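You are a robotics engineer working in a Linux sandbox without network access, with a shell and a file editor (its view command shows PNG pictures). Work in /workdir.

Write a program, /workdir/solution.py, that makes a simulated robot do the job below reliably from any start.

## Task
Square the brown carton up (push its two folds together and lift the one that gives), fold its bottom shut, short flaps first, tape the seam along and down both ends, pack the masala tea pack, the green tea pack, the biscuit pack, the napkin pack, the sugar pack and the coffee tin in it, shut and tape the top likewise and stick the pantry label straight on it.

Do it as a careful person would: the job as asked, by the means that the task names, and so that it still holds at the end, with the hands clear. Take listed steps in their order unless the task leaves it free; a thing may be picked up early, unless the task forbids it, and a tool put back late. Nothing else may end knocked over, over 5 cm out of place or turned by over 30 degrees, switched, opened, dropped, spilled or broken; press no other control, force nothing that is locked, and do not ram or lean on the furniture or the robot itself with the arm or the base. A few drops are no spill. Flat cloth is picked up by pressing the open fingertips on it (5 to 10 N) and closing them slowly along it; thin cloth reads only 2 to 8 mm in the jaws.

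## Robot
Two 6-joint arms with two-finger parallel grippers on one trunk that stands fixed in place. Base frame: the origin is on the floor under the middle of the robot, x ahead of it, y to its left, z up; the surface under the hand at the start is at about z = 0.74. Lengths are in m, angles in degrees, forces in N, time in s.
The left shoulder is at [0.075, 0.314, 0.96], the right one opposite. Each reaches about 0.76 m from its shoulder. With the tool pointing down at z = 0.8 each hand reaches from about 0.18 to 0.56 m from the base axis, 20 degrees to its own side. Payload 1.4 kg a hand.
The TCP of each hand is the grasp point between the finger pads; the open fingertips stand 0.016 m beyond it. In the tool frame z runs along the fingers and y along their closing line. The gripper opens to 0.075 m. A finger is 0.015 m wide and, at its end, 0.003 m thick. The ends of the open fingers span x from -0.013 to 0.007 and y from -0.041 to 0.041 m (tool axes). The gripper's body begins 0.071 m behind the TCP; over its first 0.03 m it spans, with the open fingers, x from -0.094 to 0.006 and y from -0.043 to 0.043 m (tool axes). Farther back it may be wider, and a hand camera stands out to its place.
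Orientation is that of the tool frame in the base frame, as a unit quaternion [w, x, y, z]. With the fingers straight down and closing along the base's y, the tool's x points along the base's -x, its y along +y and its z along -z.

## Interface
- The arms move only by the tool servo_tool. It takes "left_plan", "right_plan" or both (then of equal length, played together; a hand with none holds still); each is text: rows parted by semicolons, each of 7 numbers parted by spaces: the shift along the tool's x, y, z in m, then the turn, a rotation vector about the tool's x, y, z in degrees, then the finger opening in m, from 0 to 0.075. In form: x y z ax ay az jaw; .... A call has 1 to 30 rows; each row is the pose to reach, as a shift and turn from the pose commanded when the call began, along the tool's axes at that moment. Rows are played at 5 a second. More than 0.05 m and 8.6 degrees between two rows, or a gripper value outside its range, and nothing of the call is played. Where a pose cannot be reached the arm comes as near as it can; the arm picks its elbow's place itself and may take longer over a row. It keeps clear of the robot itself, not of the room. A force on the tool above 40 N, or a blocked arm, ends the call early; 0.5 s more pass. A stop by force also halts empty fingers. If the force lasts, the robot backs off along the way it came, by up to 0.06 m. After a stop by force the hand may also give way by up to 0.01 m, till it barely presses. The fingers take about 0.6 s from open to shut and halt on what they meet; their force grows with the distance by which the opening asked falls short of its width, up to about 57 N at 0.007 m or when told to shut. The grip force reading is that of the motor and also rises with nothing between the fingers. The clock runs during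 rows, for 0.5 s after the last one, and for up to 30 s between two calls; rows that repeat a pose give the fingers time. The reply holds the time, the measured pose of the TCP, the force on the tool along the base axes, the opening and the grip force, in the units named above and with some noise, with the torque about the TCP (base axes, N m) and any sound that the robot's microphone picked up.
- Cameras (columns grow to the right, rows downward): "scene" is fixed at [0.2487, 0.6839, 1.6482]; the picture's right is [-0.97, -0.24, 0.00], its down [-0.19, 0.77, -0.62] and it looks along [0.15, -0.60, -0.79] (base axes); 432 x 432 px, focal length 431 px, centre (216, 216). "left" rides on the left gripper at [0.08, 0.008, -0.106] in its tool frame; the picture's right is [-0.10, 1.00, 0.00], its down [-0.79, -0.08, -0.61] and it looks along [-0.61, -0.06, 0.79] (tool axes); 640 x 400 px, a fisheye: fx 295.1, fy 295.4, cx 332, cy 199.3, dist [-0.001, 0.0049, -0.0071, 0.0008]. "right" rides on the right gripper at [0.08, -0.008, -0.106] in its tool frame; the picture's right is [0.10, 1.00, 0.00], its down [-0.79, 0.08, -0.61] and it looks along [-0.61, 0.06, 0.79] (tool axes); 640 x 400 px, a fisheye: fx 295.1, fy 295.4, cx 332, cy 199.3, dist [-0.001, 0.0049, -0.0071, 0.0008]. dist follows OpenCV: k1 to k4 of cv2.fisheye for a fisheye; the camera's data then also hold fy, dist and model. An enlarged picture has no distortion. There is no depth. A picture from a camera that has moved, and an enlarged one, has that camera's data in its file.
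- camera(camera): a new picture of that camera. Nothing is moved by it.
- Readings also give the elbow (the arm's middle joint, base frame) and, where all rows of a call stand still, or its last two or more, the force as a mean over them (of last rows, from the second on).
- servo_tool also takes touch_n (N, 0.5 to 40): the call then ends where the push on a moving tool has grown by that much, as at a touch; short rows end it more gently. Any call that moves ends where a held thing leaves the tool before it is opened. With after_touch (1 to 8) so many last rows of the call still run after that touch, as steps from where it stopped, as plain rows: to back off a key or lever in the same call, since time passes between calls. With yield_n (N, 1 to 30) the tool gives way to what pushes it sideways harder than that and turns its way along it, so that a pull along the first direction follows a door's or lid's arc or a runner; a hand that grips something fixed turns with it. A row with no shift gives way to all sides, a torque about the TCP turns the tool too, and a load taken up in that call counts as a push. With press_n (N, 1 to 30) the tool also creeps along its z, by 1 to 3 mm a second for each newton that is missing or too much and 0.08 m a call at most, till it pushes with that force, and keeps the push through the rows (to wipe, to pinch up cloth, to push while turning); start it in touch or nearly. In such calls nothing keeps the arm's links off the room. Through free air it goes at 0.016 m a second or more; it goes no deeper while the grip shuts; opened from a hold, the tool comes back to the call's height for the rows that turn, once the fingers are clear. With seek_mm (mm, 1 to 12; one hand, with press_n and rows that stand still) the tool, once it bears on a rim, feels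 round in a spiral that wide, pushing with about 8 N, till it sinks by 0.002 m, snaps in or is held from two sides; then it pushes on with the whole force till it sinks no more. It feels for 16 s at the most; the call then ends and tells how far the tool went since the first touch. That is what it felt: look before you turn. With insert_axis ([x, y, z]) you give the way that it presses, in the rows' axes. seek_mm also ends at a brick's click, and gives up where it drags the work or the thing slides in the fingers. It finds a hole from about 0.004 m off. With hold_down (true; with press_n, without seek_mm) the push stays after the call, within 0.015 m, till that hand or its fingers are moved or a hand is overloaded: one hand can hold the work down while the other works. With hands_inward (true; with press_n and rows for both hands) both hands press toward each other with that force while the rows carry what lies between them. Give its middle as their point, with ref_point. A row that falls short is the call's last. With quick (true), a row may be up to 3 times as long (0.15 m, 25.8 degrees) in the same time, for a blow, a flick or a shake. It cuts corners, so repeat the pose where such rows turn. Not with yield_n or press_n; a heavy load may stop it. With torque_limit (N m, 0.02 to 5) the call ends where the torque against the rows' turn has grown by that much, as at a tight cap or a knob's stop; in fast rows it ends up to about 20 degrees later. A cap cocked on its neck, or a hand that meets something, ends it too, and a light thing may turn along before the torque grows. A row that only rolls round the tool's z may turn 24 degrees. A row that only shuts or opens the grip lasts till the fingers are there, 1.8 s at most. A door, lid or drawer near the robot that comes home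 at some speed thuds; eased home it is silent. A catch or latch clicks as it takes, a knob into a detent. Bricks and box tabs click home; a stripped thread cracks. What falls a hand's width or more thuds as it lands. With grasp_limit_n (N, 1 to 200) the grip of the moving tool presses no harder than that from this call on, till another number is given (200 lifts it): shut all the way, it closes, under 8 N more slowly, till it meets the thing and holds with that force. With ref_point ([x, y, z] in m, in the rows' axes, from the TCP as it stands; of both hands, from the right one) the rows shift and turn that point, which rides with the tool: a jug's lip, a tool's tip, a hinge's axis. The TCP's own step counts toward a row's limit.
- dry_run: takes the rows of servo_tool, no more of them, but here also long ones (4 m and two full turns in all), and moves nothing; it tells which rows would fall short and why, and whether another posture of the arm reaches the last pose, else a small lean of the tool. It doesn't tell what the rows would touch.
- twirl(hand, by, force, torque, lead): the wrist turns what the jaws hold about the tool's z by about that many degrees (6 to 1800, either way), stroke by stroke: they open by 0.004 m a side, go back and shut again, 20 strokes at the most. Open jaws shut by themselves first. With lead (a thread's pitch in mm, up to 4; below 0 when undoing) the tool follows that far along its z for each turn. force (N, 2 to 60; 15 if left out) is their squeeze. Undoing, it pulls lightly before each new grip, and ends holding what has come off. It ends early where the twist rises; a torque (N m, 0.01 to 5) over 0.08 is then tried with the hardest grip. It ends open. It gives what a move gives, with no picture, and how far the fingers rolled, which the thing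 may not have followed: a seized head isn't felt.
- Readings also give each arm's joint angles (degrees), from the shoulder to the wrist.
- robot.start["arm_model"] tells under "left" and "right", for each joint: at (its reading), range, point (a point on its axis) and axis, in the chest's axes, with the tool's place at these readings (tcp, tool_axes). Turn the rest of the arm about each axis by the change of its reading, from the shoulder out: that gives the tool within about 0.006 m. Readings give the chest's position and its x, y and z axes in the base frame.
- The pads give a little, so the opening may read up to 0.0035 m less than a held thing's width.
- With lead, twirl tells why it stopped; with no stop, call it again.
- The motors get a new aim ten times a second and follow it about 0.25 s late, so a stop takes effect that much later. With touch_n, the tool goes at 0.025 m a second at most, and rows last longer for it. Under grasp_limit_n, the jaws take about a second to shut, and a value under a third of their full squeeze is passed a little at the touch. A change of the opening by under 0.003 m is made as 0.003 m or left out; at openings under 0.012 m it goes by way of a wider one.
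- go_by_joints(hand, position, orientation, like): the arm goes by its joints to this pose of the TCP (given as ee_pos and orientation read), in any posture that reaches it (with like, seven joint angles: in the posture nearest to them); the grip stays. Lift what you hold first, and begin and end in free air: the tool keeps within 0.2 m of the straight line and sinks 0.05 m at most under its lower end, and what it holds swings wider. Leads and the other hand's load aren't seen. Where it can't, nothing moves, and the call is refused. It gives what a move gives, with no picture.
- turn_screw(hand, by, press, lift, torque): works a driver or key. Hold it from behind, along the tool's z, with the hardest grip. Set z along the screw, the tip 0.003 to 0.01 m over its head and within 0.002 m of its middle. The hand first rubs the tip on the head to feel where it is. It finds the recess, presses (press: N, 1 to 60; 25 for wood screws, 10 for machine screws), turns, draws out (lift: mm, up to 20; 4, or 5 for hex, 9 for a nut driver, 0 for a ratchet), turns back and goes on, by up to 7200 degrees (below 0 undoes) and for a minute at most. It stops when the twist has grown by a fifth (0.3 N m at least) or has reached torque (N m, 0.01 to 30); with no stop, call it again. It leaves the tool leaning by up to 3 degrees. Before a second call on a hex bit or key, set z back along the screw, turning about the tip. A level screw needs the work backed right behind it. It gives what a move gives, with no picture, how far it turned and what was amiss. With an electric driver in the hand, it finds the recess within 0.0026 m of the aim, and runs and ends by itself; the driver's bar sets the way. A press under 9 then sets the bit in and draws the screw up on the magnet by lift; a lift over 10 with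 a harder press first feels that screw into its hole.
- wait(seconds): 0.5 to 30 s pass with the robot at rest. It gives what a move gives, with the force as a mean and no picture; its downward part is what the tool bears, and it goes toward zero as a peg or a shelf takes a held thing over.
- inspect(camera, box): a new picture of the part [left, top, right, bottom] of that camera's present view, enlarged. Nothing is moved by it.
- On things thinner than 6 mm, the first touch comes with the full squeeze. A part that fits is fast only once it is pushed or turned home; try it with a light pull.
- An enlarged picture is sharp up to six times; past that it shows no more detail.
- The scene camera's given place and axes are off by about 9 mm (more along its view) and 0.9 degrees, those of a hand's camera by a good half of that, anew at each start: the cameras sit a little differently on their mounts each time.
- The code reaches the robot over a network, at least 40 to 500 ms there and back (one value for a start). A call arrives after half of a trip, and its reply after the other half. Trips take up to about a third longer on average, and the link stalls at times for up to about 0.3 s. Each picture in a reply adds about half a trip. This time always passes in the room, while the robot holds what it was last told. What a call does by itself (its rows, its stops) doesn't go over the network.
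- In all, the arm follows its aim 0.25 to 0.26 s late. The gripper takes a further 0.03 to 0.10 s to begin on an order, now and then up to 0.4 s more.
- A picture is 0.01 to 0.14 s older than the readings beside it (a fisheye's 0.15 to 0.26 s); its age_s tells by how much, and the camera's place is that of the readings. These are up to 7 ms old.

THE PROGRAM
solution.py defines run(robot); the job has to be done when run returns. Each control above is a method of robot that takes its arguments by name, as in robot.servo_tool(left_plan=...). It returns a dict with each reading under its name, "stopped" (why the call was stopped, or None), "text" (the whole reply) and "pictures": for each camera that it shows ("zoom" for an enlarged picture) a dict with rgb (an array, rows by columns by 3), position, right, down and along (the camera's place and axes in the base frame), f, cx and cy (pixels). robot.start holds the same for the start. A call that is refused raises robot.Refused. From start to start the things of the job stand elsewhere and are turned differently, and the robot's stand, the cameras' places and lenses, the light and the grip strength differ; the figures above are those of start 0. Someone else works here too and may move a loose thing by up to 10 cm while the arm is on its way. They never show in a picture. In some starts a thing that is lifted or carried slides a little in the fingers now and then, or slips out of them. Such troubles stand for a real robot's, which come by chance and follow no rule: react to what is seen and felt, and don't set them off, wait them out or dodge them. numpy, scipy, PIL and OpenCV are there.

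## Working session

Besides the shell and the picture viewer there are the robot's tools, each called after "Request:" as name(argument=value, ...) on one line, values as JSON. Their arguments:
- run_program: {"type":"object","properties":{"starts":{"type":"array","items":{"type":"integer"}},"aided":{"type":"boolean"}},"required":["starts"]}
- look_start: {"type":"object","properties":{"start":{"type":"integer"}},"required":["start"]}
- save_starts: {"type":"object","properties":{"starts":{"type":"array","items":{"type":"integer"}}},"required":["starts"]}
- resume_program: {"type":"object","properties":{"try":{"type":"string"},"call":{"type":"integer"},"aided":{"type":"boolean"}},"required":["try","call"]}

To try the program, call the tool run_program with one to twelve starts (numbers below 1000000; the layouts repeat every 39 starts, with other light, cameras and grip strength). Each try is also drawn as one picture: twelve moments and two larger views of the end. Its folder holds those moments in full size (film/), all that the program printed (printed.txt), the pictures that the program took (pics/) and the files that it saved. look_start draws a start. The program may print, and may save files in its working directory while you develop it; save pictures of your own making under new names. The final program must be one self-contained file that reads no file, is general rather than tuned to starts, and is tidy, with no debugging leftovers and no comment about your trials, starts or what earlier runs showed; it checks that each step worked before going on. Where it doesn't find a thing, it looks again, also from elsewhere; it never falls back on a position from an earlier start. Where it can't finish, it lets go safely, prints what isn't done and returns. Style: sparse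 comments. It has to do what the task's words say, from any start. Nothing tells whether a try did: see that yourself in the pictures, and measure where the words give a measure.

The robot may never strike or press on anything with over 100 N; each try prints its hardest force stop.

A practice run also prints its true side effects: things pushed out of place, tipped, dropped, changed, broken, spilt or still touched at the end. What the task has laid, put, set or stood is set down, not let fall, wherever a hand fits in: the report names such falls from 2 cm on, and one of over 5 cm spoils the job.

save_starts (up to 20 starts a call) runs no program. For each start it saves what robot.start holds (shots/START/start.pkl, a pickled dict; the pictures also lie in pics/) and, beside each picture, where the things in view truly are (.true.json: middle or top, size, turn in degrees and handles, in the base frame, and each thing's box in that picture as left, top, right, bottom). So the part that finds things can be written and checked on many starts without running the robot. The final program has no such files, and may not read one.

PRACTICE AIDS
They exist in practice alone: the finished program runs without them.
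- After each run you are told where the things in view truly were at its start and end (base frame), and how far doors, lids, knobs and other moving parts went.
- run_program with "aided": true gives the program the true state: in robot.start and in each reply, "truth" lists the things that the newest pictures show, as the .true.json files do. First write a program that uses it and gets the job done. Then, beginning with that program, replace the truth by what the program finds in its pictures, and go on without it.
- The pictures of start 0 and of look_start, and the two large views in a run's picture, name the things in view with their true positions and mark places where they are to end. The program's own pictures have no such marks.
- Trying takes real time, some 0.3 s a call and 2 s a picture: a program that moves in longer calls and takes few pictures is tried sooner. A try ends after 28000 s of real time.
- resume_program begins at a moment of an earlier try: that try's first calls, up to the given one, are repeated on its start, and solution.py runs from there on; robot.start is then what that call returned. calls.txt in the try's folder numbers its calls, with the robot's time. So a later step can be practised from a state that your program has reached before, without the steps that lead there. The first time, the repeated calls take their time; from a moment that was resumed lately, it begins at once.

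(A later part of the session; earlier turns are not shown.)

```bash
cd /workdir && cat src/d_vision.py src/e_carton.py src/f_scene.py
```

```text
# Colours are (log red/green, log blue/green) against the table's grey: two ends of a range and its width.
TINTS = {'grey': ((0.03, -0.04), (-0.04, 0.06), 0.07), 'card': ((0.2, -0.27), (0.32, -0.47), 0.08),
         'red': ((0.35, -0.14), (1.3, -0.12), 0.17), 'green': ((-0.2, -0.25), (-0.7, -0.55), 0.11),
         'orange': ((0.42, -0.58), (0.58, -1.2), 0.09), 'yellow': ((0.18, -0.62), (0.26, -1.4), 0.08),
         'blue': ((-0.16, 0.22), (-0.6, 0.55), 0.1)}
CORNERS = np.array(list(itertools.product((-1, 1), repeat=3)), float)
TABLETOP = np.stack(np.meshgrid(np.arange(0.14, 0.92, 0.005), np.arange(-0.76, 0.56, 0.005), [0.0], indexing='ij'), -1)[:, :, 0]


def table_colour(views):
    """The median colour of the bare table in these pictures."""
    points = TABLETOP[24:100:2, 50:230:2] + TABLE * Z
    colours = np.vstack([v.sample(points)[v.sample(points, v.free.astype(np.uint8)) > 0] for v in views]).astype(float)
    return np.median(colours[np.ptp(colours, axis=1) < 0.3 * colours.max(1)], axis=0)


class Patch(View):
    """Part of a hand's picture, sorted by colour: round a point without distortion, or on given points."""

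    def __init__(self, view, grey, centre=None, radius=None, size=128, points=None):
        if points is None:
            d = centre - view.pose.p
            R, spread = frame(d, x=view.pose.R[:, 0]), min(radius / math.sqrt(max(d @ d - radius ** 2, 1e-6)), 2.0)
            super().__init__(dict(rgb=view.rgb, position=view.pose.p, along=R[:, 2], right=R[:, 0], f=size / 2 / spread, cx=size / 2, cy=size / 2))
            points = view.pose.p + self.rays(np.stack(np.indices((size, size))[::-1], -1))
        self.rgb = view.sample(points, cv2.GaussianBlur(view.rgb, (0, 0), 0.6))
        self.free = view.sample(points, view.free.astype(np.float32)) > 0.99
        logs = np.log((self.rgb + 6.0) / (grey + 6.0))
        self.tint = logs[..., ::2] - logs[..., 1:2]
        self.light = logs[..., 1]
        self.dark = np.clip((-0.75 - logs.max(2)) / 0.2 + 0.5, 0, 1)
        plain = self.free & (self.like('grey') > 0.5) & (self.dark < 0.5)
        self.light = self.light - (np.clip(np.median(self.light[plain]), -0.3, 0.2) if plain.sum() > 200 else 0)
        self.white = np.clip((self.light - 0.13) / 0.14, 0, 1) * (np.linalg.norm(self.tint, axis=2) < 0.3)
        self.table = self.like('grey') * (1 - self.white) * np.clip((self.light + 0.6) / 0.3, 0, 1)

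    def like(self, *names):
        """For each pixel, from 0 to 1, whether it has one of these colours."""
        total = 0
        for name in names:
            a, b, width = map(np.array, TINTS[name])
            t = np.clip((self.tint - a) @ (b - a) / ((b - a) @ (b - a)), 0, 1)
            total = np.maximum(total, np.clip(1.5 - np.linalg.norm(self.tint - a - t[..., None] * (b - a), axis=2) / width, 0, 1))
        return total

    def cover(self, parts):
        mask = np.zeros(self.free.shape, np.uint8)
        for part in parts:
            cv2.fillConvexPoly(mask, cv2.convexHull(np.clip(self.project(part) * 16, -1e5, 1e5).astype(np.int32)), 1, shift=4)
        return mask


def climb(score, x, step, finest=0.05):
    """Pattern search for the highest score."""
    x, step, best, size = np.array(x, float), np.array(step, float), score(x), 1.0
    random = np.random.default_rng(0)
    while size > finest:
        before = best
        for d in np.vstack([np.eye(len(x)), random.normal(size=(len(x), len(x))) * 0.6]) * step * size:
            for sign in (1, -1):
                moved = False
                while (s := score(x + sign * d)) > best:
                    x, best, moved = x + sign * d, s, True
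                if moved:
                    break
        size *= 0.5 if best <= before + 1e-4 * abs(before) else 0.9
    return x, best


class Fit:
    """Moves a shape of convex parts till it covers the most evidence (+1 for the thing, -1 against it, 0 unknown)."""

    def __init__(self, patches, evidence, shape, starts, step, prior=None):
        maps = [(evidence(p) * p.free).astype(np.float32) for p in patches]
        area = sum(p.cover(shape(starts[0])).sum() for p in patches) + 1.0

        def score(x):
            parts = shape(x)
            return sum(np.vdot(p.cover(parts), m) for p, m in zip(patches, maps)) / area - (prior(x) if prior else 0)

        starts = sorted(starts, key=score, reverse=True)[:3]
        rough = max((climb(score, x, step, 0.4) for x in starts), key=lambda r: r[1])[0]
        self.x = climb(score, rough, np.array(step) / 2, 0.07)[0]
        inside = [p.cover(shape(self.x)) for p in patches]
        ring = [cv2.dilate(c, np.ones((9, 9), np.uint8)) - cv2.dilate(c, np.ones((3, 3), np.uint8)) for c in inside]
        mean = lambda masks: sum(np.vdot(c, m) for c, m in zip(masks, maps)) / (sum(np.vdot(c, np.abs(m)) for c, m in zip(masks, maps)) + 30)
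        self.inside, self.quality = mean(inside), (mean(inside) - mean(ring)) / 2


def flat(x, z):
    return Pose([x[0], x[1], z], rot(Z, x[2]))


def drum(radius, low, high, centre=(0, 0)):
    return np.array([(centre[0] + radius * cosd(a), centre[1] + radius * sind(a), z) for a in range(0, 360, 20) for z in (low, high)])


def block(low, high):
    return (vec(*low) + high) / 2 + CORNERS * (vec(*high) - low) / 2


class Sight:
    """A set of pictures in which things are looked for."""

    def __init__(self, rig, views):
        self.views, self.grey = views, rig.grey
        self.levels = {}

    def worth(self, view, points):
        d = view.pose.p - points
        far = np.linalg.norm(d, axis=-1)
        return view.sample(points, view.free.astype(np.float32)) * np.clip(d[..., 2] / far, 0.05, 1) / np.maximum(far, 0.25)

    def patches(self, centre, radius, size=128, most=4):
        points = centre + 0.5 * radius * CORNERS[None] * (1, 1, 0.3)
        worth = [(w > 0).mean() ** 2 * w.mean() for w in (self.worth(v, points) for v in self.views)]
        chosen = [self.views[k] for k in np.argsort(worth)[::-1][:most] if worth[k] >= 0.2 * max(worth)]
        return [Patch(v, self.grey[v.hand], centre, radius, size) for v in chosen]

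    def plan(self, z, measure):
        """A map of the table at this height with the mean, over the pictures, of what the measure gives."""
        if z not in self.levels:
            points = TABLETOP + z * Z
            self.levels[z] = [(Patch(v, self.grey[v.hand], points=points), self.worth(v, points) ** 2) for v in self.views]
        return sum(measure(p) * w for p, w in self.levels[z]) / (sum(w for _, w in self.levels[z]) + 0.3)


def peaks(plan, width, count=3):
    plan = cv2.GaussianBlur(plan, (0, 0), width / 0.005)
    found = []
    for _ in range(count):
        at = TABLETOP.reshape(-1, 3)[plan.argmax()]
        if found and plan.max() < 0.3 * found[0][1]:
            break
        found.append((at[:2], plan.max()))
        plan = plan * (np.linalg.norm(TABLETOP - at, axis=2) > 3 * width)
    return [at for at, _ in found]


def outside(boxes, margin=0.0):
    """The cells of the table's map that lie in none of these boxes."""
    free = np.ones(TABLETOP.shape[:2], bool)
    for pose, half in boxes:
        free &= (np.abs(((TABLETOP - pose.p) @ pose.R)[..., :2]) > half[:2] + margin).any(2)
    return free


def search(sight, evidence, shape, places, yaws, z, radius, size=128, step=0.01):
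    """The best fit of a shape that rests on the table, from any of these places and turns."""
    fits = [Fit(sight.patches(vec(*at[:2], z), radius, size), evidence, lambda x: [flat(x, z) @ part for part in shape],
                [vec(*at[:2], yaw) for yaw in yaws], (step, step, 10)) for at in places]
    best = max(fits, key=lambda f: f.quality)
    return flat(best.x, z), best.quality


GOODS = {'masala tea pack': ('red', vec(0.085, 0.046, 0.040)), 'green tea pack': ('green', vec(0.085, 0.046, 0.040)),
         'biscuit pack': ('orange', vec(0.090, 0.040, 0.030)), 'coffee tin': ('yellow', vec(0.050, 0.050, 0.041)),
         'sugar pack': ('blue', vec(0.062, 0.042, 0.034)), 'napkin pack': ('blue', vec(0.088, 0.050, 0.026))}
GUN_HEIGHT, LABEL_HEIGHT = TABLE + 0.029, 0.815
GUN = [drum(0.053, -0.024, 0.024), block((-0.19, -0.039, -0.015), (-0.062, -0.015, 0.015))]
GUN_HEAD = block((0.04, -0.072, -0.027), (0.118, 0, 0.027))
SHEET = [block((-0.1355, -0.2965, 0), (0.1355, 0.1265, 0.0075))]
LABEL, FEEDER = block((-0.057, -0.038, 0), (0.057, 0.038, 0)), block((-0.034, -0.059, -0.075), (0.086, 0.059, 0))


def find_good(sight, name, taken=(), near=None):
    colour, size = GOODS[name]
    pale = name != 'coffee tin' and name != 'biscuit pack'
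    shape = [drum(size[0] / 2, -size[2] / 2, size[2] / 2) if name == 'coffee tin' else CORNERS * size / 2]
    plan = sight.plan(TABLE + 0.03, lambda p: p.like(colour)) * outside(taken, 0.008)
    if name == 'napkin pack':
        plan = sight.plan(TABLE + 0.03, lambda p: p.white) * np.minimum(cv2.GaussianBlur(plan, (0, 0), 4), 0.05) * outside(taken, 0.015)
    plan = plan * (1 if near is None else np.linalg.norm(TABLETOP[..., :2] - near[:2], axis=2) < 0.14)
    return search(sight, lambda p: np.maximum(p.like(colour), pale * p.white) - p.table - p.like('card') * (0.3 if colour == 'red' else 1),
                  shape, peaks(plan, 0.015), range(0, 180, 20), TABLE + size[2] / 2, 0.085, 96, 0.008)


def find_gun(sight, taken=()):
    ring = cv2.GaussianBlur(sight.plan(TABLE + 0.05, lambda p: p.like('orange')), (0, 0), 7)
    plan = sight.plan(TABLE + 0.05, lambda p: p.like('red')) * ring * outside(taken) * (TABLETOP[..., 1] < -0.1)
    return search(sight, lambda p: p.like('red', 'orange') - p.table - p.like('card'), GUN, peaks(plan, 0.025, 2),
                  range(0, 360, 10), GUN_HEIGHT, 0.22, 192)


def find_sheet(sight):
    centre = peaks(sight.plan(TABLE + 0.005, lambda p: p.like('card')), 0.08, 1)[0]
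    pose, quality = search(sight, lambda p: 2 * p.like('card') - 1 + p.dark, [SHEET[0] + 0.085 * Y], [centre], range(-80, 91, 10), TABLE, 0.3, 256)
    return pose @ Pose(0.085 * Y), quality


def find_label(sight, near=None):
    if near is None:
        dark = cv2.GaussianBlur(sight.plan(LABEL_HEIGHT, lambda p: p.dark), (0, 0), 9)
        plan = sight.plan(LABEL_HEIGHT, lambda p: p.white) * dark * (TABLETOP[..., 0] > 0.4) * (TABLETOP[..., 1] < 0)
    places = peaks(plan, 0.025, 2) if near is None else [near]
    return search(sight, lambda p: 2 * np.clip(p.light / 0.3 + 0.5, 0, 1) - 1, [LABEL], places, range(-80, 91, 10), LABEL_HEIGHT, 0.085, 128, 0.008)


LONG, WIDE, HIGH, FLAP, CARD = 0.2535, 0.1735, 0.101, 0.085, 0.0035
SIDES = ('near', 'far', 'left', 'right')


class Carton:
    """A standing carton. Its frame is at the middle of the upper rim, with y along the long walls."""

    def __init__(self, pose, skew=0.0, flaps=None):
        self.pose, self.skew = pose, skew
        self.flaps = dict.fromkeys(SIDES, 0.0) | (flaps or {})

    def hinge(self, side):
        """The middle of a wall's rim, the outward direction and half the wall's length."""
        across = self.pose.R @ rot(Z, self.skew) @ X
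        along = self.pose.R[:, 1]
        s = 1 if side in ('far', 'left') else -1
        if side in ('near', 'far'):
            return self.pose.p + s * WIDE / 2 * across, s * self.pose.R[:, 0], LONG / 2
        return self.pose.p + s * LONG / 2 * along, s * cross(Z, across), WIDE / 2

    def boxes(self, but=None):
        boxes = []
        for side in SIDES:
            middle, out, half = self.hinge(side)
            height = (middle[2] - TABLE) / 2
            boxes.append((Pose(middle - height * Z, frame(Z, x=out)), vec(0.003, half, height)))
            a = self.flaps[side]
            up = cosd(a) * Z - sind(a) * out
            if side != but:
                boxes.append((Pose(middle + FLAP / 2 * up, frame(up, y=cross(Z, out))), vec(0.003, half, FLAP / 2)))
        return boxes


def yaw_of(pose):
    return math.degrees(math.atan2(pose.R[1, 0], pose.R[0, 0]))


def box_of(pose, part):
    return pose @ Pose((part.max(0) + part.min(0)) / 2), np.ptp(part, axis=0) / 2


def find_placard(points):
    """A box round the leaning board at the back, from the points seen on it."""
    points = points[(points[:, 2] > 0.79) & (points[:, 2] < 1.02) & (points[:, 0] > 0.5) & (points[:, 0] < 1.0) & (np.abs(points[:, 1] - 0.05) < 0.42)]
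    if len(points) < 20:
        return []
    terms = np.c_[np.ones(len(points)), points[:, 1:] - (0, TABLE)]
    plane = least_squares(lambda c: (terms @ c - points[:, 0]) / 0.003, (np.median(points[:, 0]) - 0.06, 0, 0.4), loss='cauchy').x
    on = points[np.abs(terms @ plane - points[:, 0]) < 0.008]
    y = np.percentile(on[:, 1], (2, 98)).mean()
    foot = Pose([plane[0] + plane[1] * y, y, TABLE], frame(vec(plane[2], 0, 1), y=vec(plane[1], 1, 0)))
    return [box_of(foot, block((0, -0.225, 0), (0.1, 0.225, 0.3)))]


class Scene:
    """Where the things on the table are."""

    def __init__(self, rig, views, points):
        sight = Sight(rig, views)
        self.fixed, self.goods, self.carton = find_placard(points), {}, None
        self.sheet, self.gun, self.label = None, None, None
        self.sheet = self.sure('carton', find_sheet(sight))
        self.gun = self.sure('tape gun', find_gun(sight, self.boxes()))
        self.label = self.sure('label', find_label(sight))
        self.fixed.append(box_of(self.label, FEEDER))
        for name in GOODS:
            self.goods[name] = self.sure(name, find_good(sight, name, self.boxes()))
        corners = np.vstack([pose @ (CORNERS * half) for pose, half in self.boxes()])
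        self.ground = cv2.convexHull(corners[:, :2].astype(np.float32))

    @staticmethod
    def sure(name, found):
        if found[1] < 0.5:
            raise Failed(f'the {name} was not found')
        return found[0]

    def boxes(self, *but):
        boxes = list(self.fixed) + [(pose, GOODS[name][1] / 2) for name, pose in self.goods.items() if name not in but]
        if self.sheet is not None and 'carton' not in but:
            boxes.append(box_of(self.sheet, SHEET[0]))
        if self.carton is not None and 'carton' not in but:
            boxes += self.carton.boxes()
        if self.gun is not None and 'gun' not in but:
            boxes += [box_of(self.gun, part) for part in GUN + [GUN_HEAD]]
        if self.label is not None:
            boxes.append(box_of(self.label, LABEL))
        return boxes

    def inland(self, point):
        """How far a point lies within the part of the table that is known to bear things."""
        return cv2.pointPolygonTest(self.ground, (float(point[0]), float(point[1])), True)


def reaching(rig, hand, point, tilts=(0, 10, 20, 30, 40, 50), roll=0):
    """The most upright pose with the TCP at this point that is well within reach."""
    d = point - rig.arm[hand].base
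    poses = [Pose(point, leaned(math.degrees(math.atan2(d[1], d[0])), tilt, roll)) for tilt in tilts]
    return next((p for p in poses if rig.arm[hand].margin(p, p.shifted(0.06 * Z)) > 8), None)


def feel_table(rig, scene):
    """Each hand touches the bare table at three places far apart."""
    touches, views, boxes = [], [], scene.boxes()
    for hand in HANDS:
        spots = [reaching(rig, hand, p + (TABLE + 0.016) * Z, (0, 10, 20)) for p in TABLETOP[::4, ::4][outside(boxes, 0.032)[::4, ::4]]
                 if scene.inland(p) > 0.015 and p[0] > 0.24]
        spots = [p for p in spots if p and rig.room(hand, rig.arm[hand].solve(p.shifted(0.03 * Z))[0], boxes, hand_shape(0.0)) > 0.022][::2]
        if len(spots) < 3:
            continue
        for spot in max(itertools.combinations(spots[::1 + len(spots) // 40], 3), key=lambda c: abs(cross(c[1].p - c[0].p, c[2].p - c[0].p)[2])):
            rig.travel(hand, spot.shifted(0.05 * Z), boxes, jaw=0.0)
            views.append(rig.look(hand))
            rig.move(**{hand: spot.shifted(0.016 * Z)}, speed=0.08)
            if rig.touch(hand, -Z, 0.045):
                touches.append((hand, rig.reading(hand)))
            rig.move(**{hand: spot.shifted(0.06 * Z)})
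        rig.travel(hand, sided(hand, *SURVEY[-1]), boxes)
    return touches, views


def take_stock(rig):
    views = survey(rig)
    points = calibrate(rig, views)
    rig.grey = {h: table_colour([v for v in views if v.hand == h]) for h in HANDS}
    touches, more = feel_table(rig, Scene(rig, views, points))
    return Scene(rig, views + more, calibrate(rig, views + more, touches))
```

```bash
cd /workdir && cat src/g_flaps.py exp/dev.py exp/dev2.py exp/e38.py
```

```text
CREASED = 48
FINGERS = finger_points(0.0)
LEANS = np.array([rot(Z, az) @ rot(Y, -tilt) @ frame(-Z, x=-X) @ rot(Z, roll)
                  for az in range(-90, 91, 15) for tilt in range(10, 71, 10) for roll in range(-150, 151, 15)])


def ramp_of(R, out):
    """Slope of the shut fingers' underside, from the tip inward, and the point on it that meets a flap's edge."""
    p = FINGERS @ R.T
    depth = p @ (cosd(30) * Z + sind(30) * out)
    tip, back = p[depth[:6].argmin()], p[18 + depth[18:24].argmin()]
    inward, up = (tip - back) @ out, back[2] - tip[2]
    if math.hypot(inward, up) < 0.027:
        return 90.0, None
    return math.degrees(math.atan2(up, inward)) % 360, tip + (back - tip) * 0.02 / math.hypot(inward, up)


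def on_flap(hinge, out, R, a):
    """The hand's pose and its point of touch with the flap folded by a: first on its edge, then on its face."""
    up, face = cosd(a) * Z - sind(a) * out, sind(a) * Z + cosd(a) * out
    slope, point = ramp_of(R, out)
    if a < 90 - slope:
        touch = hinge + FLAP * up
        return Pose(touch - point, R), touch
    touch = hinge + 0.062 * up + CARD / 2 * face
    return against(touch, face, R), touch


def against(point, normal, R):
    """The pose in which the shut fingertips touch a face at this point."""
    p = FINGERS[:6] @ R.T
    return Pose(point - p[(p @ normal).argmin()], R)


def ease(rig, hand, pose, boxes, others=(), shape=hand_shape(0.0)):
    """0 for a pose well within reach and clear of everything, less for a tight one."""
    q, reach = rig.arm[hand].solve(pose)
    if reach < 4:
        return -99
    balls = rig.arm[hand].balls(q, shape)
    room = min([gap(balls[18:], boxes + FRAME)] + [gap_between(balls, b) - 0.01 for b in others])
    return min(reach - 15, 0) + 1000 * min(room - 0.018, 0)


def plan_crease(rig, hand, carton, side):
    """The place on the hinge and the hand's axes for pressing a flap over by its edge."""
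    middle, out, half = carton.hinge(side)
    along, boxes, arm = cross(Z, out), carton.boxes(but=side), rig.arm[hand]
    options = []
    for R in LEANS:
        slope = ramp_of(R, out)[0]
        if 25 < slope < 58 and arm.margin(on_flap(middle + 0.03 * Z, out, R, 0)[0]) > 6:
            give = arm.give(on_flap(middle, out, R, 0)[0], cosd(slope) * Z + sind(slope) * out)
            for shift in (0, -0.03, 0.03):
                hinge = middle + shift * along
                score = min(ease(rig, hand, on_flap(hinge, out, R, a)[0], boxes) for a in (0, CREASED))
                options.append((score - abs(slope - 42) / 2 - 100 * abs(shift) - 15000 * half * give, hinge, R))
    if not options:
        raise Failed(f'the {side} flap is out of reach')
    return max(options, key=lambda o: o[0])


def plan_stop(rig, hand, carton, side, aim, others):
    """A pose in which the hand backs this wall, as nearly opposite the aim as may be."""
    middle, out, half = carton.hinge(side)
    along, boxes = cross(Z, out), carton.boxes()
    wanted = (aim - middle) @ along
    options = []
    for shift in np.clip(wanted + vec(0, -0.03, 0.03, -0.06, 0.06), 0.025 - half, half - 0.025):
        point = middle + shift * along - 0.022 * Z + CARD / 2 * out
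        for R in LEANS[LEANS[:, :, 2] @ out < 0.1][::2]:
            pose = against(point, out, R)
            options.append((ease(rig, hand, pose, boxes, others) - 150 * abs(shift - wanted) - 3 * R[2, 2], pose, point))
    return max(options, key=lambda o: o[0])


def crease_flap(rig, carton, side, hand):
    """One hand breaks the flap's crease by pressing on its edge while the other backs the opposite wall."""
    other = HANDS[hand == 'left']
    score, hinge, R = plan_crease(rig, hand, carton, side)
    _, out, half = carton.hinge(side)
    slope = ramp_of(R, out)[0]

    def at(a, moment=0.0, lift=0.0):
        pose, touch = on_flap(hinge + lift * Z, out, R, a)
        lean = slope - np.interp(a, (15, CREASED), (3, 15))
        force = 2 * half * moment / (FLAP * sind(lean + a)) * (cosd(lean) * Z + sind(lean) * out)
        return rig.arm[hand].braced(pose, [(touch, force)]), force @ out

    pusher = [rig.arm[hand].balls(rig.arm[hand].solve(at(a)[0])[0], hand_shape(0.0)) for a in (0, CREASED)]
    s2, stop, point = plan_stop(rig, other, carton, SIDES[SIDES.index(side) ^ 1], hinge, pusher)
    print('fold', side, round(score), Pose(hinge, R), round(slope), 'stop', round(s2), stop)
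    rig.travel(hand, rig.home[hand], carton.boxes(), jaw=0.0)
    rig.travel(other, stop.shifted(-0.02 * out), carton.boxes(), jaw=0.0)
    rig.travel(hand, at(0, lift=0.03)[0], carton.boxes())
    rig.move(**{hand: at(0)[0], other: stop}, speed=0.06)
    for a, moment in ((0, 1.0), (12, 2.8), (30, 2.6), (CREASED, 2.0)):
        pose, push = at(a, moment)
        rig.move(**{hand: pose, other: rig.arm[other].braced(stop, [(point, -max(push - 2.0, 0) * out)])}, speed=0.06); a and rp(rig,a)
    rig.move(**{hand: [at(30)[0], at(10, lift=0.035)[0]], other: [stop, stop.shifted(-0.02 * out)]}, speed=0.08)
    carton.flaps[side] = CREASED / 2


def leaning(carton, hand, tilt, lean):
    """Fingers closing across the carton, the hand tilted to its own side and leaning toward the robot."""
    s = 1 if hand == 'left' else -1
    return carton.pose.R @ rot(Y, -lean) @ rot(X, -s * tilt) @ frame(-Z, x=s * Y)


def press_flaps(rig, carton, sides, end, hold):
    """Both hands press a pair of creased flaps down and keep them there till the folds have set."""
    def at(hand, a, moment=0.0, lift=0.0):
        side = sides[hand == 'right']
        middle, out, half = carton.hinge(side)
        short = side in ('left', 'right')
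        middle = middle + (0 if short else 0.045 if hand == 'left' else -0.045) * carton.pose.R[:, 1]
        up, face = cosd(a) * Z - sind(a) * out, sind(a) * Z + cosd(a) * out
        touch = middle + 0.064 * up + CARD / 2 * face + lift * Z
        pose = against(touch, face, leaning(carton, hand, 30 if short else 42, 12))
        return rig.arm[hand].braced(pose, [(touch, 2 * half * moment / 0.064 * face)])

    def both(*steps, speed=0.06):
        return rig.move(**{h: [at(h, *step) for step in steps] for h in HANDS}, speed=speed)

    for hand in HANDS:
        rig.travel(hand, at(hand, 0, 0, 0.01), carton.boxes(), jaw=0.0)
    for a in [a for a in (25, 45, 65, 90, 115) if a < end] + [end]:
        both((a, np.interp(a, (25, 60), (0.3, 1.5)))); rp(rig,a)
    rig.last = rig.robot.wait(seconds=hold)
    both((end - 25,), (end - 50,), (45, 0, 0.01), (30, 0, 0.04), speed=0.08)
    carton.flaps.update(dict.fromkeys(sides, end - 45))


import pickle, os
def show(g, tag='', hands=HANDS):
    for h in hands:
        p = g.pose(h); c = g.cmd[h]
        print(f"{tag} t={g.last['clock']} {h[0]} at {np.round(p.p,3).tolist()} off {np.round((p.p-c.p)*1000).astype(int).tolist()} {np.round(np.degrees(rotvec(p.R@c.R.T)),1).tolist()} F {np.round(g.force(h)).astype(int).tolist()} w {g.width(h)} q {np.round(g.joints(h)).astype(int).tolist()}", (g.ended or '')[:60])
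def truth(r):
    t = r.get('truth') or []
    if isinstance(t, dict): t = t.get('things', t)
    return {x['name']: x for x in t}
def down(yaw=0, tilt=0, az=0):
    return rot(np.cross(rot(Z,az)@X, Z), tilt) @ rot(Z, yaw) @ frame(-Z, x=-X)

def extra(r):
    return [l for l in r['text'].split('\n') if not any(l.startswith(k) for k in ('clock','left_','right_','chest','left joints','right joints'))]
SEEN={}
def state(g, cam=None, tag=''):
    r = g.robot.camera(camera=cam) if cam else g.last
    T = truth(r); SEEN.update(T)
    c = T.get('brown carton')
    s = f"{tag} C {c['centre']} yaw {c['yaw']} tilt {c['tilt']}" if c else tag
    for n,t in sorted(T.items()):
        if 'now' in t and 'carton' in n: s += ' ' + ''.join(w[0] for w in n.split()[2:]) + f"={t['now']:.0f}"
    print(s)
    return T
def keep(g, name, **kw):
    pickle.dump(dict(cmd={h:(g.cmd[h].p,g.cmd[h].R) for h in HANDS}, jaw=g.jaw, clock=g.last['clock'], **kw), open(f'/workdir/exp/{name}.pkl','wb'))
def gun_truth(T):
    t=T['red tape gun']; R=rot(Z,t['yaw'])
    return Pose(np.array(t['centre'])+R@vec(0.037,0.0095,0),R)
def gun_grip(alpha,flip,x=-0.115,z=-0.002):
    a=math.radians(alpha)
    return Pose([x,-0.027,z],frame(vec(math.sin(a),0,-math.cos(a)),y=Y*flip))
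def gstate(g,cam='scene',tag=''):
    r=g.robot.camera(camera=cam); t=truth(r).get('red tape gun')
    if t: print(tag,'gun',t['centre'],t['yaw'],t['tilt'],t['handles'],'in tool',np.round(g.pose('right').inv()@np.array([t['centre'],t['handles'][0]]),3).tolist())
    else: print(tag,'gun unseen')
    return truth(r)
def zoom(g,cam,point,half,V=None):
    V = V or (View(g.robot.start['pictures'][cam]) if cam=='scene' and cam in g.robot.start['pictures'] else View(g.look(cam)))
    c=V.project(point); r=max(half*V.f[0]/np.linalg.norm(point-V.pose.p),20); H,W=V.rgb.shape[:2]
    r=min(r,H/2-1); c=np.clip(c,r,[W-r-1,H-r-1])
    return g.robot.inspect(camera=cam,box=[int(c[0]-r),int(c[1]-r),int(c[0]+r),int(c[1]+r)])
def gun_full(g,T):
    t=T['red tape gun']; c,h=np.array(t['centre']),np.array(t['handles'][0])
    gy=g.pose('right').R[:,1]
    d=c-h
    gy=gy*np.sign(gy@d) if abs(gy@d)>0.006 else gy
    e=unit(d); n=unit(gy-e*(e@gy)); a=math.atan2(0.0175,0.093)
    gx=e*math.cos(a)-n*math.sin(a); gy=e*math.sin(a)+n*math.cos(a)
    R=np.column_stack([gx,gy,np.cross(gx,gy)])
    return Pose(c+R@vec(0.037,0.0095,0),R)
def inhand(g,tag='',cam=None):
    T=truth(g.robot.camera(camera=cam) if cam else g.last)
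    if 'red tape gun' not in T: print(tag,'unseen'); return
    G=gun_full(g,T); P=G.inv()@g.pose('right')
    print(tag,'tcp in gun',np.round(P.p,3).tolist(),'alpha',round(math.degrees(math.atan2(P.R[0,2],-P.R[2,2])),1),'skew',round(math.degrees(math.asin(P.R[0,1])),1),'roller',np.round(G@vec(0.1045,-0.058,0),3).tolist(), 'gripF',g.last['right_grasp_force'])
    return P
ROLLER=vec(0.1045,-0.058,0)
def gun_at(roller,t,beta):
    b=math.radians(beta)
    gx=-math.cos(b)*Z-math.sin(b)*t; gy=-math.cos(b)*t+math.sin(b)*Z
    R=np.column_stack([gx,gy,np.cross(gx,gy)])
    return Pose(roller-R@ROLLER,R)
def gun_cmd(g,G,grip,push=0*Z):
    return g.arm['right'].braced(G@grip,[(G@vec(-0.01,-0.015,0),-4.2*Z),(G@ROLLER,-push)])
import glob
def readlog(f):
    out=[]
    with open(f,'rb') as h:
        while True:
            try: out.append(pickle.load(h))
            except EOFError: return out
def _plain(v):
    if isinstance(v,Pose): return ('POSE',v.p,v.R)
    if isinstance(v,dict): return {k:_plain(x) for k,x in v.items()}
    return v
def _rich(v):
    if isinstance(v,tuple) and len(v)==3 and isinstance(v[0],str) and v[0]=='POSE': return Pose(v[1],v[2])
    if isinstance(v,dict): return {k:_rich(x) for k,x in v.items()}
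    return v
_Rig=Rig
class Rig(_Rig):
    def __init__(self,robot):
        super().__init__(robot)
        self.mem={}
        s=robot.start
        if s.get('clock'):
            best=(1e9,None)
            for f in sorted(glob.glob('/workdir/runs/*/log.pkl'),reverse=True)[:40]:
                for e in readlog(f):
                    d=abs(e[1]['clock']-s['clock'])*0.003+np.abs(np.array(e[1]['right_ee_pos']+e[1]['left_ee_pos'])-(s['right_ee_pos']+s['left_ee_pos'])).max()
                    if d<best[0]-1e-4: best=(d,e)
                if best[0]<0.001: break
            d,e=best
            if d>0.002: print('RESUME MISMATCH',d)
            if d<0.03: self.cmd={h:Pose(*e[0][h]) for h in HANDS}
            self.jaw=e[3]; self.mem=_rich(e[4]) if len(e)>4 else {}
    def play(self,*a,**k):
        r=super().play(*a,**k)
        with open('log.pkl','ab') as f: pickle.dump((dict((h,(self.cmd[h].p,self.cmd[h].R)) for h in HANDS),{k:v for k,v in self.last.items() if k!='pictures'},k,self.jaw,_plain(self.mem)),f)
        return r

def take_gun(g,G,yaw=62,alpha=25):
    P = G@gun_grip(0,1,z=-0.009)
    g.move(right=[(P.shifted(0.08*Z),0.06),P,P,0.0,0.0,0.0])
    G2 = Pose(G.p+vec(-0.03,0,0),rot(Z,yaw))
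    P2 = G2@gun_grip(0,1,z=-0.009)
    g.move(right=[P.shifted(0.03*Z),P2.shifted(0.03*Z),P2,0.06,0.06,P2.shifted(0.08*Z)],speed=0.08)
    up=P2.shifted(0.08*Z)
    G2=gun_truth(gstate(g,'right'))
    Q=G2@gun_grip(alpha,-1,x=-0.095,z=-0.011)
    g.move(right=[Pose(up.p,rot(Z,-90)@up.R),Q.shifted(0.06*Z),Q,Q])
    g.move(right=[0.0,0.0,0.0]); inhand(g,'  grip','right')
    g.move(right=[Q.shifted(0.15*Z)]*2,speed=0.08)
    return inhand(g,'  lift')
def start_no(): return int(os.getcwd().split('start')[-1])
def brief(T):
    c=T.get('brown carton'); s=f"C {c['centre']} y{c['yaw']:.0f} t{c['tilt']}" if c else ''
    for n,t in sorted(T.items()):
        if 'now' in t and 'carton' in n: s += ' ' + ''.join(w[0] for w in n.split()[2:]) + f"={t['now']:.0f}"
    return s
def theta(T):
    for n in ('left','right'):
        if f'brown carton {n} wall' in T: return T[f'brown carton {n} wall']['now']
    return 180-T['brown carton back wall']['now']
def wall_frames(th):
    t=0.00175; c,s=math.cos(math.radians(th)),math.sin(math.radians(th))
    e=vec(0,-c,s); n=vec(0,s,c); a=vec(0,-0.125,t); b=vec(0,0.125,t)
    return dict(front=(vec(0,0,0),Z,None), right=(a+0.085*e-t*n,n,a), left=(b+0.085*e+t*n,-n,b+0.17*e), back=(vec(0,0,t)+0.17*e+t*Z,-Z,a+0.17*e))
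def carton_pose(T):
    """(pose of the front wall's centre, theta) from whatever parts are seen"""
    def fit(th):
        W=wall_frames(th); A,B=[],[]
        for n,t in T.items():
            w=n.split()[2:]
            if not n.startswith('brown carton') or w==['inside']: continue
            if not w: A.append(0*Z); B.append(t['centre']); continue
            c,nn,pv=W[w[0]]
            if w[1]=='wall': A+=[c,pv]; B+=[t['centre'],t['pivot']]; continue
            d=X if w[1]=='top' else -X; a=math.radians(t['now']); p=c+0.0505*d
            A+=[p,p+0.0425*(math.cos(a)*d+math.sin(a)*nn)]; B+=[t['pivot'],t['centre']]
        A,B=np.array(A),np.array(B); R=Rotation.align_vectors(B-B.mean(0),A-A.mean(0))[0].as_matrix()
        P=Pose(B.mean(0)-R@A.mean(0),R); return P,np.abs(P@A-B).max()
    try: th=theta(T)
    except KeyError: th=min(np.arange(60,110,1.0),key=lambda a:fit(a)[1])
    return fit(th)[0],th
def carton_mid(T):
    P,th=carton_pose(T); W=wall_frames(th); return Pose(P@((W['left'][0]+W['right'][0])/2),P.R),th
def flaps(T):
    return ' '.join(''.join(w[0] for w in n.split()[2:4])+f"={t['now']:.0f}" for n,t in sorted(T.items()) if n.endswith('flap') and abs(t['now'])>1.5)
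def cstate(T):
    try: M,th=carton_mid(T)
    except Exception as e: return 'unseen'
    return f"M {np.round(M.p,3).tolist()} rv {np.round(np.degrees(rotvec(M.R))).astype(int).tolist()} th {th:.0f} {flaps(T)}"


# ---- dev layer 2: logging robot, state snapshots
import time
def freeze(v):
    if isinstance(v,dict): return {k:freeze(x) for k,x in v.items()}
    if isinstance(v,(list,tuple)): return type(v)(freeze(x) for x in v)
    if type(v).__name__ in globals() and isinstance(globals()[type(v).__name__],type) and hasattr(v,'__dict__'):
        return {'__c':type(v).__name__,**{k:freeze(x) for k,x in v.__dict__.items() if k not in('robot','rig') and not callable(x)}}
    return v
def thaw(v):
        d={k:thaw(x) for k,x in v.items() if k!='__c'}
        if '__c' not in v: return d
        o=object.__new__(globals()[v['__c']]); o.__dict__.update(d); return o
    if isinstance(v,(list,tuple)): return type(v)(thaw(x) for x in v)
    return v
class Spy:
    def __init__(s,robot): s.r=robot; s.start=robot.start; s.T=dict(truth(robot.start)); s.now=dict(s.T); s.n=0; s.t0=time.time()
    def __getattr__(s,k):
        f=getattr(s.r,k)
        if k=='Refused' or not callable(f): return f
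        def call(**a):
            r=f(**a); s.n+=1; s.now=truth(r); s.T.update(s.now); return r
        return call
def mark(g,tag,*state):
    """snapshot for resuming: resume at the printed call"""
    g.wait(0.5) if hasattr(g,'wait') else setattr(g,'last',g.robot.wait(seconds=0.5))
    pickle.dump((g.last['clock'],g.robot.n,freeze((g,)+state)),open(f'mark_{tag}.pkl','wb'))
    print(f'[{tag} call {g.robot.n} t={g.last["clock"]:.0f} real {time.time()-g.robot.t0:.0f}]')
def restore(robot,run,tag):
    c,n,st=pickle.load(open(f'/workdir/runs/{run}/mark_{tag}.pkl','rb')); st=thaw(st); g=st[0]
    old={h:g.reading(h) for h in HANDS}; g.robot=Spy(robot); g.robot.n=n; g.last=robot.start
    d=max(np.linalg.norm(g.reading(h).p-old[h].p) for h in HANDS)
    if d>0.002: print('RESUME MISMATCH',d)
    return st
def keepviews(g,tag,views):
    pickle.dump((freeze(views),dict(g.robot.T),g.grey,dict(g.robot.now)),open(f'views_{tag}.pkl','wb'))
def off(P,Q,per=360): return f"{np.round((P.p-Q.p)[:2]*1000).astype(int).tolist()} {wrap(yaw_of(P)-yaw_of(Q),per):.1f}"
def true_sheet(T):
    P=carton_pose({n:t for n,t in T.items()})[0]; return Pose([*P.p[:2],TABLE],rot(Z,yaw_of(P)))
def scene_errors(S,T):
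    t=T['pantry label']; o=['label '+off(S.label,Pose(t['centre'],rot(Z,t['yaw']+90)),180),'gun '+off(S.gun,gun_truth(T))]
    if S.sheet is not None: o.append('sheet '+off(S.sheet,true_sheet(T),180))
    o+=[n[:3]+' '+off(P,Pose(T[n]['centre'],rot(Z,T[n]['yaw'])),180 if 'tin' not in n else .01) for n,P in S.goods.items()]
    print(' | '.join(o))
Rig=_Rig
def run(robot):
    g = Rig(Spy(robot))
    views = survey(g); points = calibrate(g, views)
    g.grey = {h: table_colour([v for v in views if v.hand == h]) for h in HANDS}
    S=Scene(g, views, points); scene_errors(S,g.robot.T)
    touches, more = feel_table(g, S)
    tz=lambda: print([(h[0],np.round(lowest(g.arm[h].true(r))*1000-(0,0,740)).astype(int).tolist()) for h,r in touches]); tz()
    pickle.dump(freeze((g,views+more,touches,g.robot.T)),open('stock.pkl','wb'))
    S=Scene(g, views + more, calibrate(g, views + more, touches)); scene_errors(S,g.robot.T); tz()
    mark(g,'stock',S)
```

```bash
cd /workdir && cat exp/steps.py tools/lib.py; cat tools/vtest.py; cat tools/out.sh; ls exp
```

```text
def rep(g,tag,cam=None):
    T=truth(g.robot.camera(camera=cam) if cam else g.last)
    print(tag,np.round(g.force('left')).astype(int).tolist(),np.round(g.force('right')).astype(int).tolist(),brief(T),(g.ended or '')[:70])
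    return T
def square(g,C):
    POKE=vec(-0.003,-OPEN/2,0.016)
    def stop(y,z,tilt=-35):
        R = C.R @ rot(X, tilt) @ down()
        return Pose(C @ vec(0,y,z) - 0.016*R[:,2], R)
    def poke(y,z,tilt=18,F=0,d=None):
        R = C.R @ rot(X, tilt) @ down(); p=C@vec(0,y,z)
        d=unit(vec(0,y-0.125,z) if d is None else d)
        return g.arm['right'].braced(Pose(p-R@POKE,R),[(p,F*C.R@d)])
    tip=lambda: C.inv()@(g.pose('right')@POKE)
    def arc(a,F,dy=0):
        ca,sa = math.cos(math.radians(a)), math.sin(math.radians(a))
        return poke(dy-0.17*ca,z0+0.004+0.17*sa,18+min(a,100)/5,F,vec(0,-0.25-0.17*ca,0.17*sa) if a<=100 else vec(0,-0.1,1))
    g.move(left=(stop(0.133,0.10),0), right=(poke(-0.315,0.10),OPEN))
    g.look('scene')
    g.move(left=stop(0.133,0.02), right=poke(-0.315,0.02))
    g.move(left=stop(0.133,-0.007), right=poke(-0.315,-0.007), speed=0.04)
    z0=tip()[2]-0.0008
    for h in (0.010,0.008,0.012,0.006):
        g.move(right=poke(-0.315,z0+h+0.002), speed=0.03); e=tip()[2]-z0-h
        g.move(right=poke(-0.262,z0+h+0.002-e), speed=0.04)
        y0=tip()[1]; print('z0',z0,'e',e,'tip',tip(),g.force('right'))
        g.move(right=[poke(y0,z0+h+0.008,18,9),arc(12,13,y0+0.17),arc(30,11,y0+0.17),arc(45,7,y0+0.17)], speed=0.06); T=rep(g,'pop'); print(tip())
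        if theta(T)>10: break
        g.move(right=[poke(y0,z0+h+0.008,18,2),poke(-0.315,z0+h+0.008)],speed=0.08)
    else: raise SystemExit
    dy=y0+0.17
    g.move(right=[arc(a,F,dy) for a,F in ((65,4),(85,4),(100,4),(102,7))], speed=0.08); rep(g,'100')
    g.move(left=stop(0.22,0.1,-45))
    g.move(right=[arc(a,7,dy) for a in (120,135,138)], speed=0.08); rep(g,135)
    g.move(right=[arc(a,1,dy) for a in (135,120,105,92)], speed=0.08)
    g.move(right=g.cmd['right'].shifted(vec(0,-0.03,0.06)), speed=0.08)
    return rep(g,'free','scene')
def clamp(g,h,M,phi,gap=0,F=0,gam=40,flip=1):
    s=1 if h=='left' else -1
    u=rot(Y,phi)@Z
    R=M.R@frame(-(math.cos(math.radians(gam))*s*Y+math.sin(math.radians(gam))*u),x=flip*u)
    p=M@(s*(0.127+gap)*Y)
    return g.arm[h].braced(Pose(p-R@vec(0.007 if flip>0 else -0.011,0,0.016),R),[(p,s*F*M.R[:,1]-0.06*F*Z)])
def must(g,*a,**k):
    if g.move(*a,**k): show(g,'STOP'); raise SystemExit(g.ended)
def turn(g,M0,M1,by=90,lift=0.175,F=7):
    both=lambda f,**k: must(g,**{h:f(h) for h in HANDS},**k)
    def at(t):
        M=M0.toward(M1,t); M.p[2]=TABLE+lift; return M
    A={}
    for h in HANDS:
        m,a,gam,flip=max((g.arm[h].margin(clamp(g,h,M0,a,0.02,0,gam,flip),clamp(g,h,M0,a,0,F,gam,flip),*[clamp(g,h,at(t),a+by*t,0,F,gam,flip) for t in (0.3,0.6,1)],clamp(g,h,M1,a+by,0.02,0,gam,flip)),a,gam,flip) for a in np.arange(-30,16,5)-by/2 for gam in (32,40) for flip in (1,-1))
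        A[h]=a,gam,flip; print(h,round(m),a,gam,flip)
    c=lambda h,M,t,gap=0,F=0: clamp(g,h,M,A[h][0]+by*t,gap,F,*A[h][1:])
    both(lambda h:[(clamp(g,h,M0.shifted(0.1*Z),-20,0.05,0,60,A[h][2]),OPEN),c(h,M0,0,0.02)])
    both(lambda h:[c(h,M0,0),c(h,M0,0,0,F)],speed=0.04); rep(g,'clamp')
    both(lambda h:[c(h,at(0),0,0,F)],speed=0.08); rep(g,'up')
    both(lambda h:[c(h,at(t),t,0,F) for t in np.linspace(0,1,10)],speed=0.08,spin=30); rep(g,'turned','scene')
    both(lambda h:[c(h,M1,1,0,F)]*2,speed=0.05); rep(g,'down')
    both(lambda h:[c(h,M1,1),c(h,M1,1,0.02),clamp(g,h,M1.shifted(0.08*Z),0,0.08,0,55,A[h][2])],speed=0.08)
    return rep(g,'free','scene')
def tips(jaw):
    return np.array([[x,s*(jaw/2+t),0.016] for x in (-0.011,0.007) for s in (1,-1) for t in (0,0.003)])
def clamp2(g,h,M,gam,phi,roll,jaw,gap=0,F=0):
    s=1 if h=='left' else -1
    u=rot(Y,phi)@Z
    R=M.R@frame(-(math.cos(math.radians(gam))*s*Y+math.sin(math.radians(gam))*u),x=u)@rot(Z,s*roll)
    P=tips(jaw)@R.T; d=P@(-s*M.R[:,1]); c=P[d>d.max()-0.0005].mean(0)
    p=M@(s*(0.1285+gap)*Y)
    return g.arm[h].braced(Pose(p-c,R),[(p,s*F*M.R[:,1])])
def rep2(g,tag,cam=None):
    T=truth(g.robot.camera(camera=cam) if cam else g.last)
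    print(tag,'d',round(np.linalg.norm(g.pose('left').p-g.pose('right').p),4),*[f"F{np.round(g.force(h)).astype(int).tolist()}" for h in HANDS],cstate(T),(g.ended or '')[:50]); return T
def stand(T):
    """frame at the middle of the upper opening, z up, y along the long walls (left)"""
    M,th=carton_mid(T); y=M.R[:,1]*np.sign(M.R[1,1]); R=frame(Z,y=y)
    return Pose(M.p+0.0505*Z,R),th
def finger(p,out,tilt,side=1,lean=0):
    """closed tip at p; hand leans toward `out`; side=1: camera toward out"""
    z=-math.cos(math.radians(tilt))*Z-math.sin(math.radians(tilt))*out
    R=rot(Y,-lean)@frame(z,x=side*out); return Pose(p-R@vec(-0.003,0,0.016),R)
def rp(g,tag,cam=None):
    T=truth(g.robot.camera(camera=cam) if cam else g.last)
    print(tag,*[f"{h[0]} F{np.round(g.force(h)).astype(int).tolist()}" for h in HANDS if np.linalg.norm(g.force(h))>2.5],cstate(T),(g.ended or '')[:50]); return T
HOME={'left':Pose([0.29,0.42,1.0],rot(Y,-15)@down()),'right':Pose([0.29,-0.47,1.0],rot(Y,-15)@down())}
def true_carton(T,old=None,end='bottom'):
    M,th=carton_mid(T); y=M.R[:,1]*np.sign(M.R[1,1]); O=Pose(M.p+0.0505*Z,frame(Z,y=y))
    e=M.R@vec(0,-cosd(th),sind(th)); e=O.R.T@e; e*=np.sign(e[0])
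    C=Carton(O,math.degrees(math.atan2(e[1],e[0])),old.flaps if old else None)
    for n,t in T.items():
        if n.endswith(end+' flap'):
            C.flaps[min(SIDES,key=lambda s:np.linalg.norm(C.hinge(s)[0]-t['pivot']))]=t['now']
    return C
def gun_shape(grip):
    B=np.array([(0,0,0,0.058),(0.06,-0.04,0,0.035),(0.1045,-0.058,0.015,0.016),(0.1045,-0.058,-0.015,0.016),(-0.12,-0.027,0,0.02),(-0.17,-0.027,0,0.02)])
    return np.c_[grip.inv()@B[:,:3],B[:,3]]
def tstate(g,tag,cam=None):
    T=truth(g.robot.camera(camera=cam) if cam else g.last); O=g.mem['C']
    ex={n:{k:v for k,v in t.items() if k not in('name','box')} for n,t in T.items() if 'tape' in n and 'gun' not in n}
    r=np.round(1000*(O.inv()@(gun_full(g,T)@ROLLER))).astype(int).tolist() if 'red tape gun' in T else None
    print(tag,'roller',r,'F',np.round(g.force('right')).astype(int).tolist(),cstate(T),ex or '',[v for k,v in g.last.items() if 'sound' in k or 'heard' in k] or '',(g.ended or '')[:50])
class Taper:
    def __init__(s,g):
        s.g=g; s.O=g.mem['C']; s.grip=g.mem['grip']; s.t=s.O.R[:,1]; s.fix=g.mem.get('fix',0*Z); g.load['right']=gun_shape(s.grip)
    def at(s,y,h,b,F=0,n=Z,x=0): return gun_cmd(s.g,gun_at(s.O@(vec(x,y,h)+s.fix),s.t,b),s.grip,-F*n)
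    def roller(s): return s.O.inv()@(s.g.pose('right')@s.grip.inv()@ROLLER)
    def go(s,tag,*way,speed=0.04,free=(1,1,1),cam=None):
        must(s.g,right=[s.at(*w) for w in way],speed=speed)
        e=vec(0,*way[-1][:2])-s.roller(); s.fix=s.fix+0.6*e*np.array(free); s.g.mem['fix']=s.fix
        tstate(s.g,f'{tag} read {np.round(1000*s.roller()).astype(int).tolist()}',cam)
import glob,json,sys,pickle,os
from PIL import Image
src=''.join(open(f).read() for f in sorted(glob.glob('/workdir/src/*.py')))+open('/workdir/exp/dev.py').read()+open('/workdir/exp/dev2.py').read()
exec(compile(src,'lib','exec'))
def load(png):
    d=json.load(open(png[:-4]+'.json')); d['rgb']=np.array(Image.open(png).convert('RGB')); return View(d)
def save(a,f='/tmp/m.png'): Image.fromarray(np.asarray(a,np.uint8)).save(f)
def lastrun(): return sorted(glob.glob('/workdir/runs/*'))[-1]
def truths(s):
    T={}
    for c in ['scene','right','left']:
        for t in json.load(open(f'/workdir/shots/{s}/pics/000_{c}.true.json'))['things']: T[t['name']]=t
    return T
def start(s): return pickle.load(open(f'/workdir/shots/{s}/start.pkl','rb'))
S0=start(0)
ARM={h:Arm(S0['arm_model'][h],np.array(S0['chest position'])) for h in HANDS}
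ITEMS=['masala tea pack','green tea pack','biscuit pack','napkin pack','sugar pack','coffee tin']
def carton0(s):
    T=truths(s)
    if 'brown carton' in T: c=T['brown carton']; return Pose([*c['centre'][:2],TABLE],rot(Z,c['yaw']+90))
    for n,off in (('left wall',(0,.04)),('back wall',(0,-.17))):
        t=T.get('brown carton '+n)
        if t:
            R=rot(Z,math.degrees(math.atan2(-t['axis'][1],-t['axis'][0]))); return Pose(vec(*t['centre'][:2],TABLE)-R@vec(*off,0),R)
def surveyed(run):
    """offline rig, calibrated views, seen points, truth"""
    S,pics,T=pickle.load(open(f'/workdir/runs/{run}/survey.pkl','rb'))
    class Rb: start=S
    g=_Rig(Rb); views=[]
    for h,p,jaw in pics[:14]:
        v=View(p); v.hand,v.jaw,v.read=h,jaw,v.pose@g.given[h].inv(); views.append(g.place(v))
    f=f'/workdir/runs/{run}/calib.pkl'
    if os.path.exists(f):
        z,m,pts=pickle.load(open(f,'rb'))
        for h in HANDS: g.arm[h].zero=z[h]; g.mount[h]=Pose(*m[h])
        for v in views: g.place(v)
    else:
        pts=calibrate(g,views); pickle.dump(({h:g.arm[h].zero for h in HANDS},{h:(g.mount[h].p,g.mount[h].R) for h in HANDS},pts),open(f,'wb'))
    return g,views,pts,T
def boxlines(im,v,P,half,col=(255,0,255),k=1):
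    c=np.array(list(itertools.product((-1,1),repeat=3)))*half
    for i,j in itertools.combinations(range(8),2):
        if (c[i]!=c[j]).sum()==1: cv2.polylines(im,[np.round((v.project(P@np.linspace(c[i],c[j],8))+.5)*k*8-4).astype(np.int32)],False,col,1,cv2.LINE_AA,3)
def grid(ims,cols):
    ims=list(ims)+[0*ims[0]]*(-len(ims)%cols); return np.vstack([np.hstack(ims[k:k+cols]) for k in range(0,len(ims),cols)])
np.set_printoptions(suppress=True,linewidth=200,precision=3)
BaseRig=_Rig
import sys,time; sys.path.insert(0,'/workdir/tools')
from lib import *
yaw=lambda P: math.degrees(math.atan2(P.R[1,0],P.R[0,0]))
for run in sys.argv[1:]:
    s=int(run.split('start')[1]); g,views,pts,T=surveyed(run); g.grey={h:table_colour([v for v in views if v.hand==h]) for h in HANDS}
    t0=time.time(); S=Sight(g,views); out=[]
    def rep(n,r,P,per=180): out.append(f"{n[:5]} {np.round((r[0].p-P.p)[:2]*1000).astype(int).tolist()} {wrap(yaw(r[0])-yaw(P),per):.1f} q{r[1]:.2f}")
    r=find_sheet(S); rep('sheet',r,carton0(s)); taken=[(r[0]@Pose(-.085*Y),vec(.1355,.21,0))]
    r=find_gun(S,taken); rep('gun',r,gun_truth(T),360); taken.append((r[0]@Pose([-.037,-.0095,0]),vec(.155,.063,0)))
    r=find_label(S); t=T['pantry label']; rep('label',r,Pose(t['centre'],rot(Z,t['yaw']+90))); taken.append((r[0],vec(.09,.07,0)))
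    for n in GOODS:
        r=find_good(S,n,taken); rep(n,r,Pose(T[n]['centre'],rot(Z,T[n]['yaw'])),180 if 'tin' not in n else .01); taken.append((r[0],GOODS[n][1]/2))
    print(s,round(time.time()-t0,1),' | '.join(out))
#!/bin/bash
cd /workdir/runs; n=${1:-$(ls | tail -1 | cut -c1-3)}; for d in ${n}_start*; do echo "== $d"; cat $d/printed.txt; done
dev.py
dev2.py
e1.py
e10.py
e11.py
e12.py
e13.py
e14.py
e15.py
e16.py
e17.py
e18.py
e19.py
e2.py
e20.py
e21.py
e22.py
e23.py
e24.py
e25.py
e26.py
e27.py
e28.py
e29.py
e3.py
e30.py
e31.py
e32.py
e33.py
e34.py
e35.py
e36.py
e37.py
e38.py
e4.py
e5.py
e6.py
e7.py
e8.py
e9.py
steps.py
```

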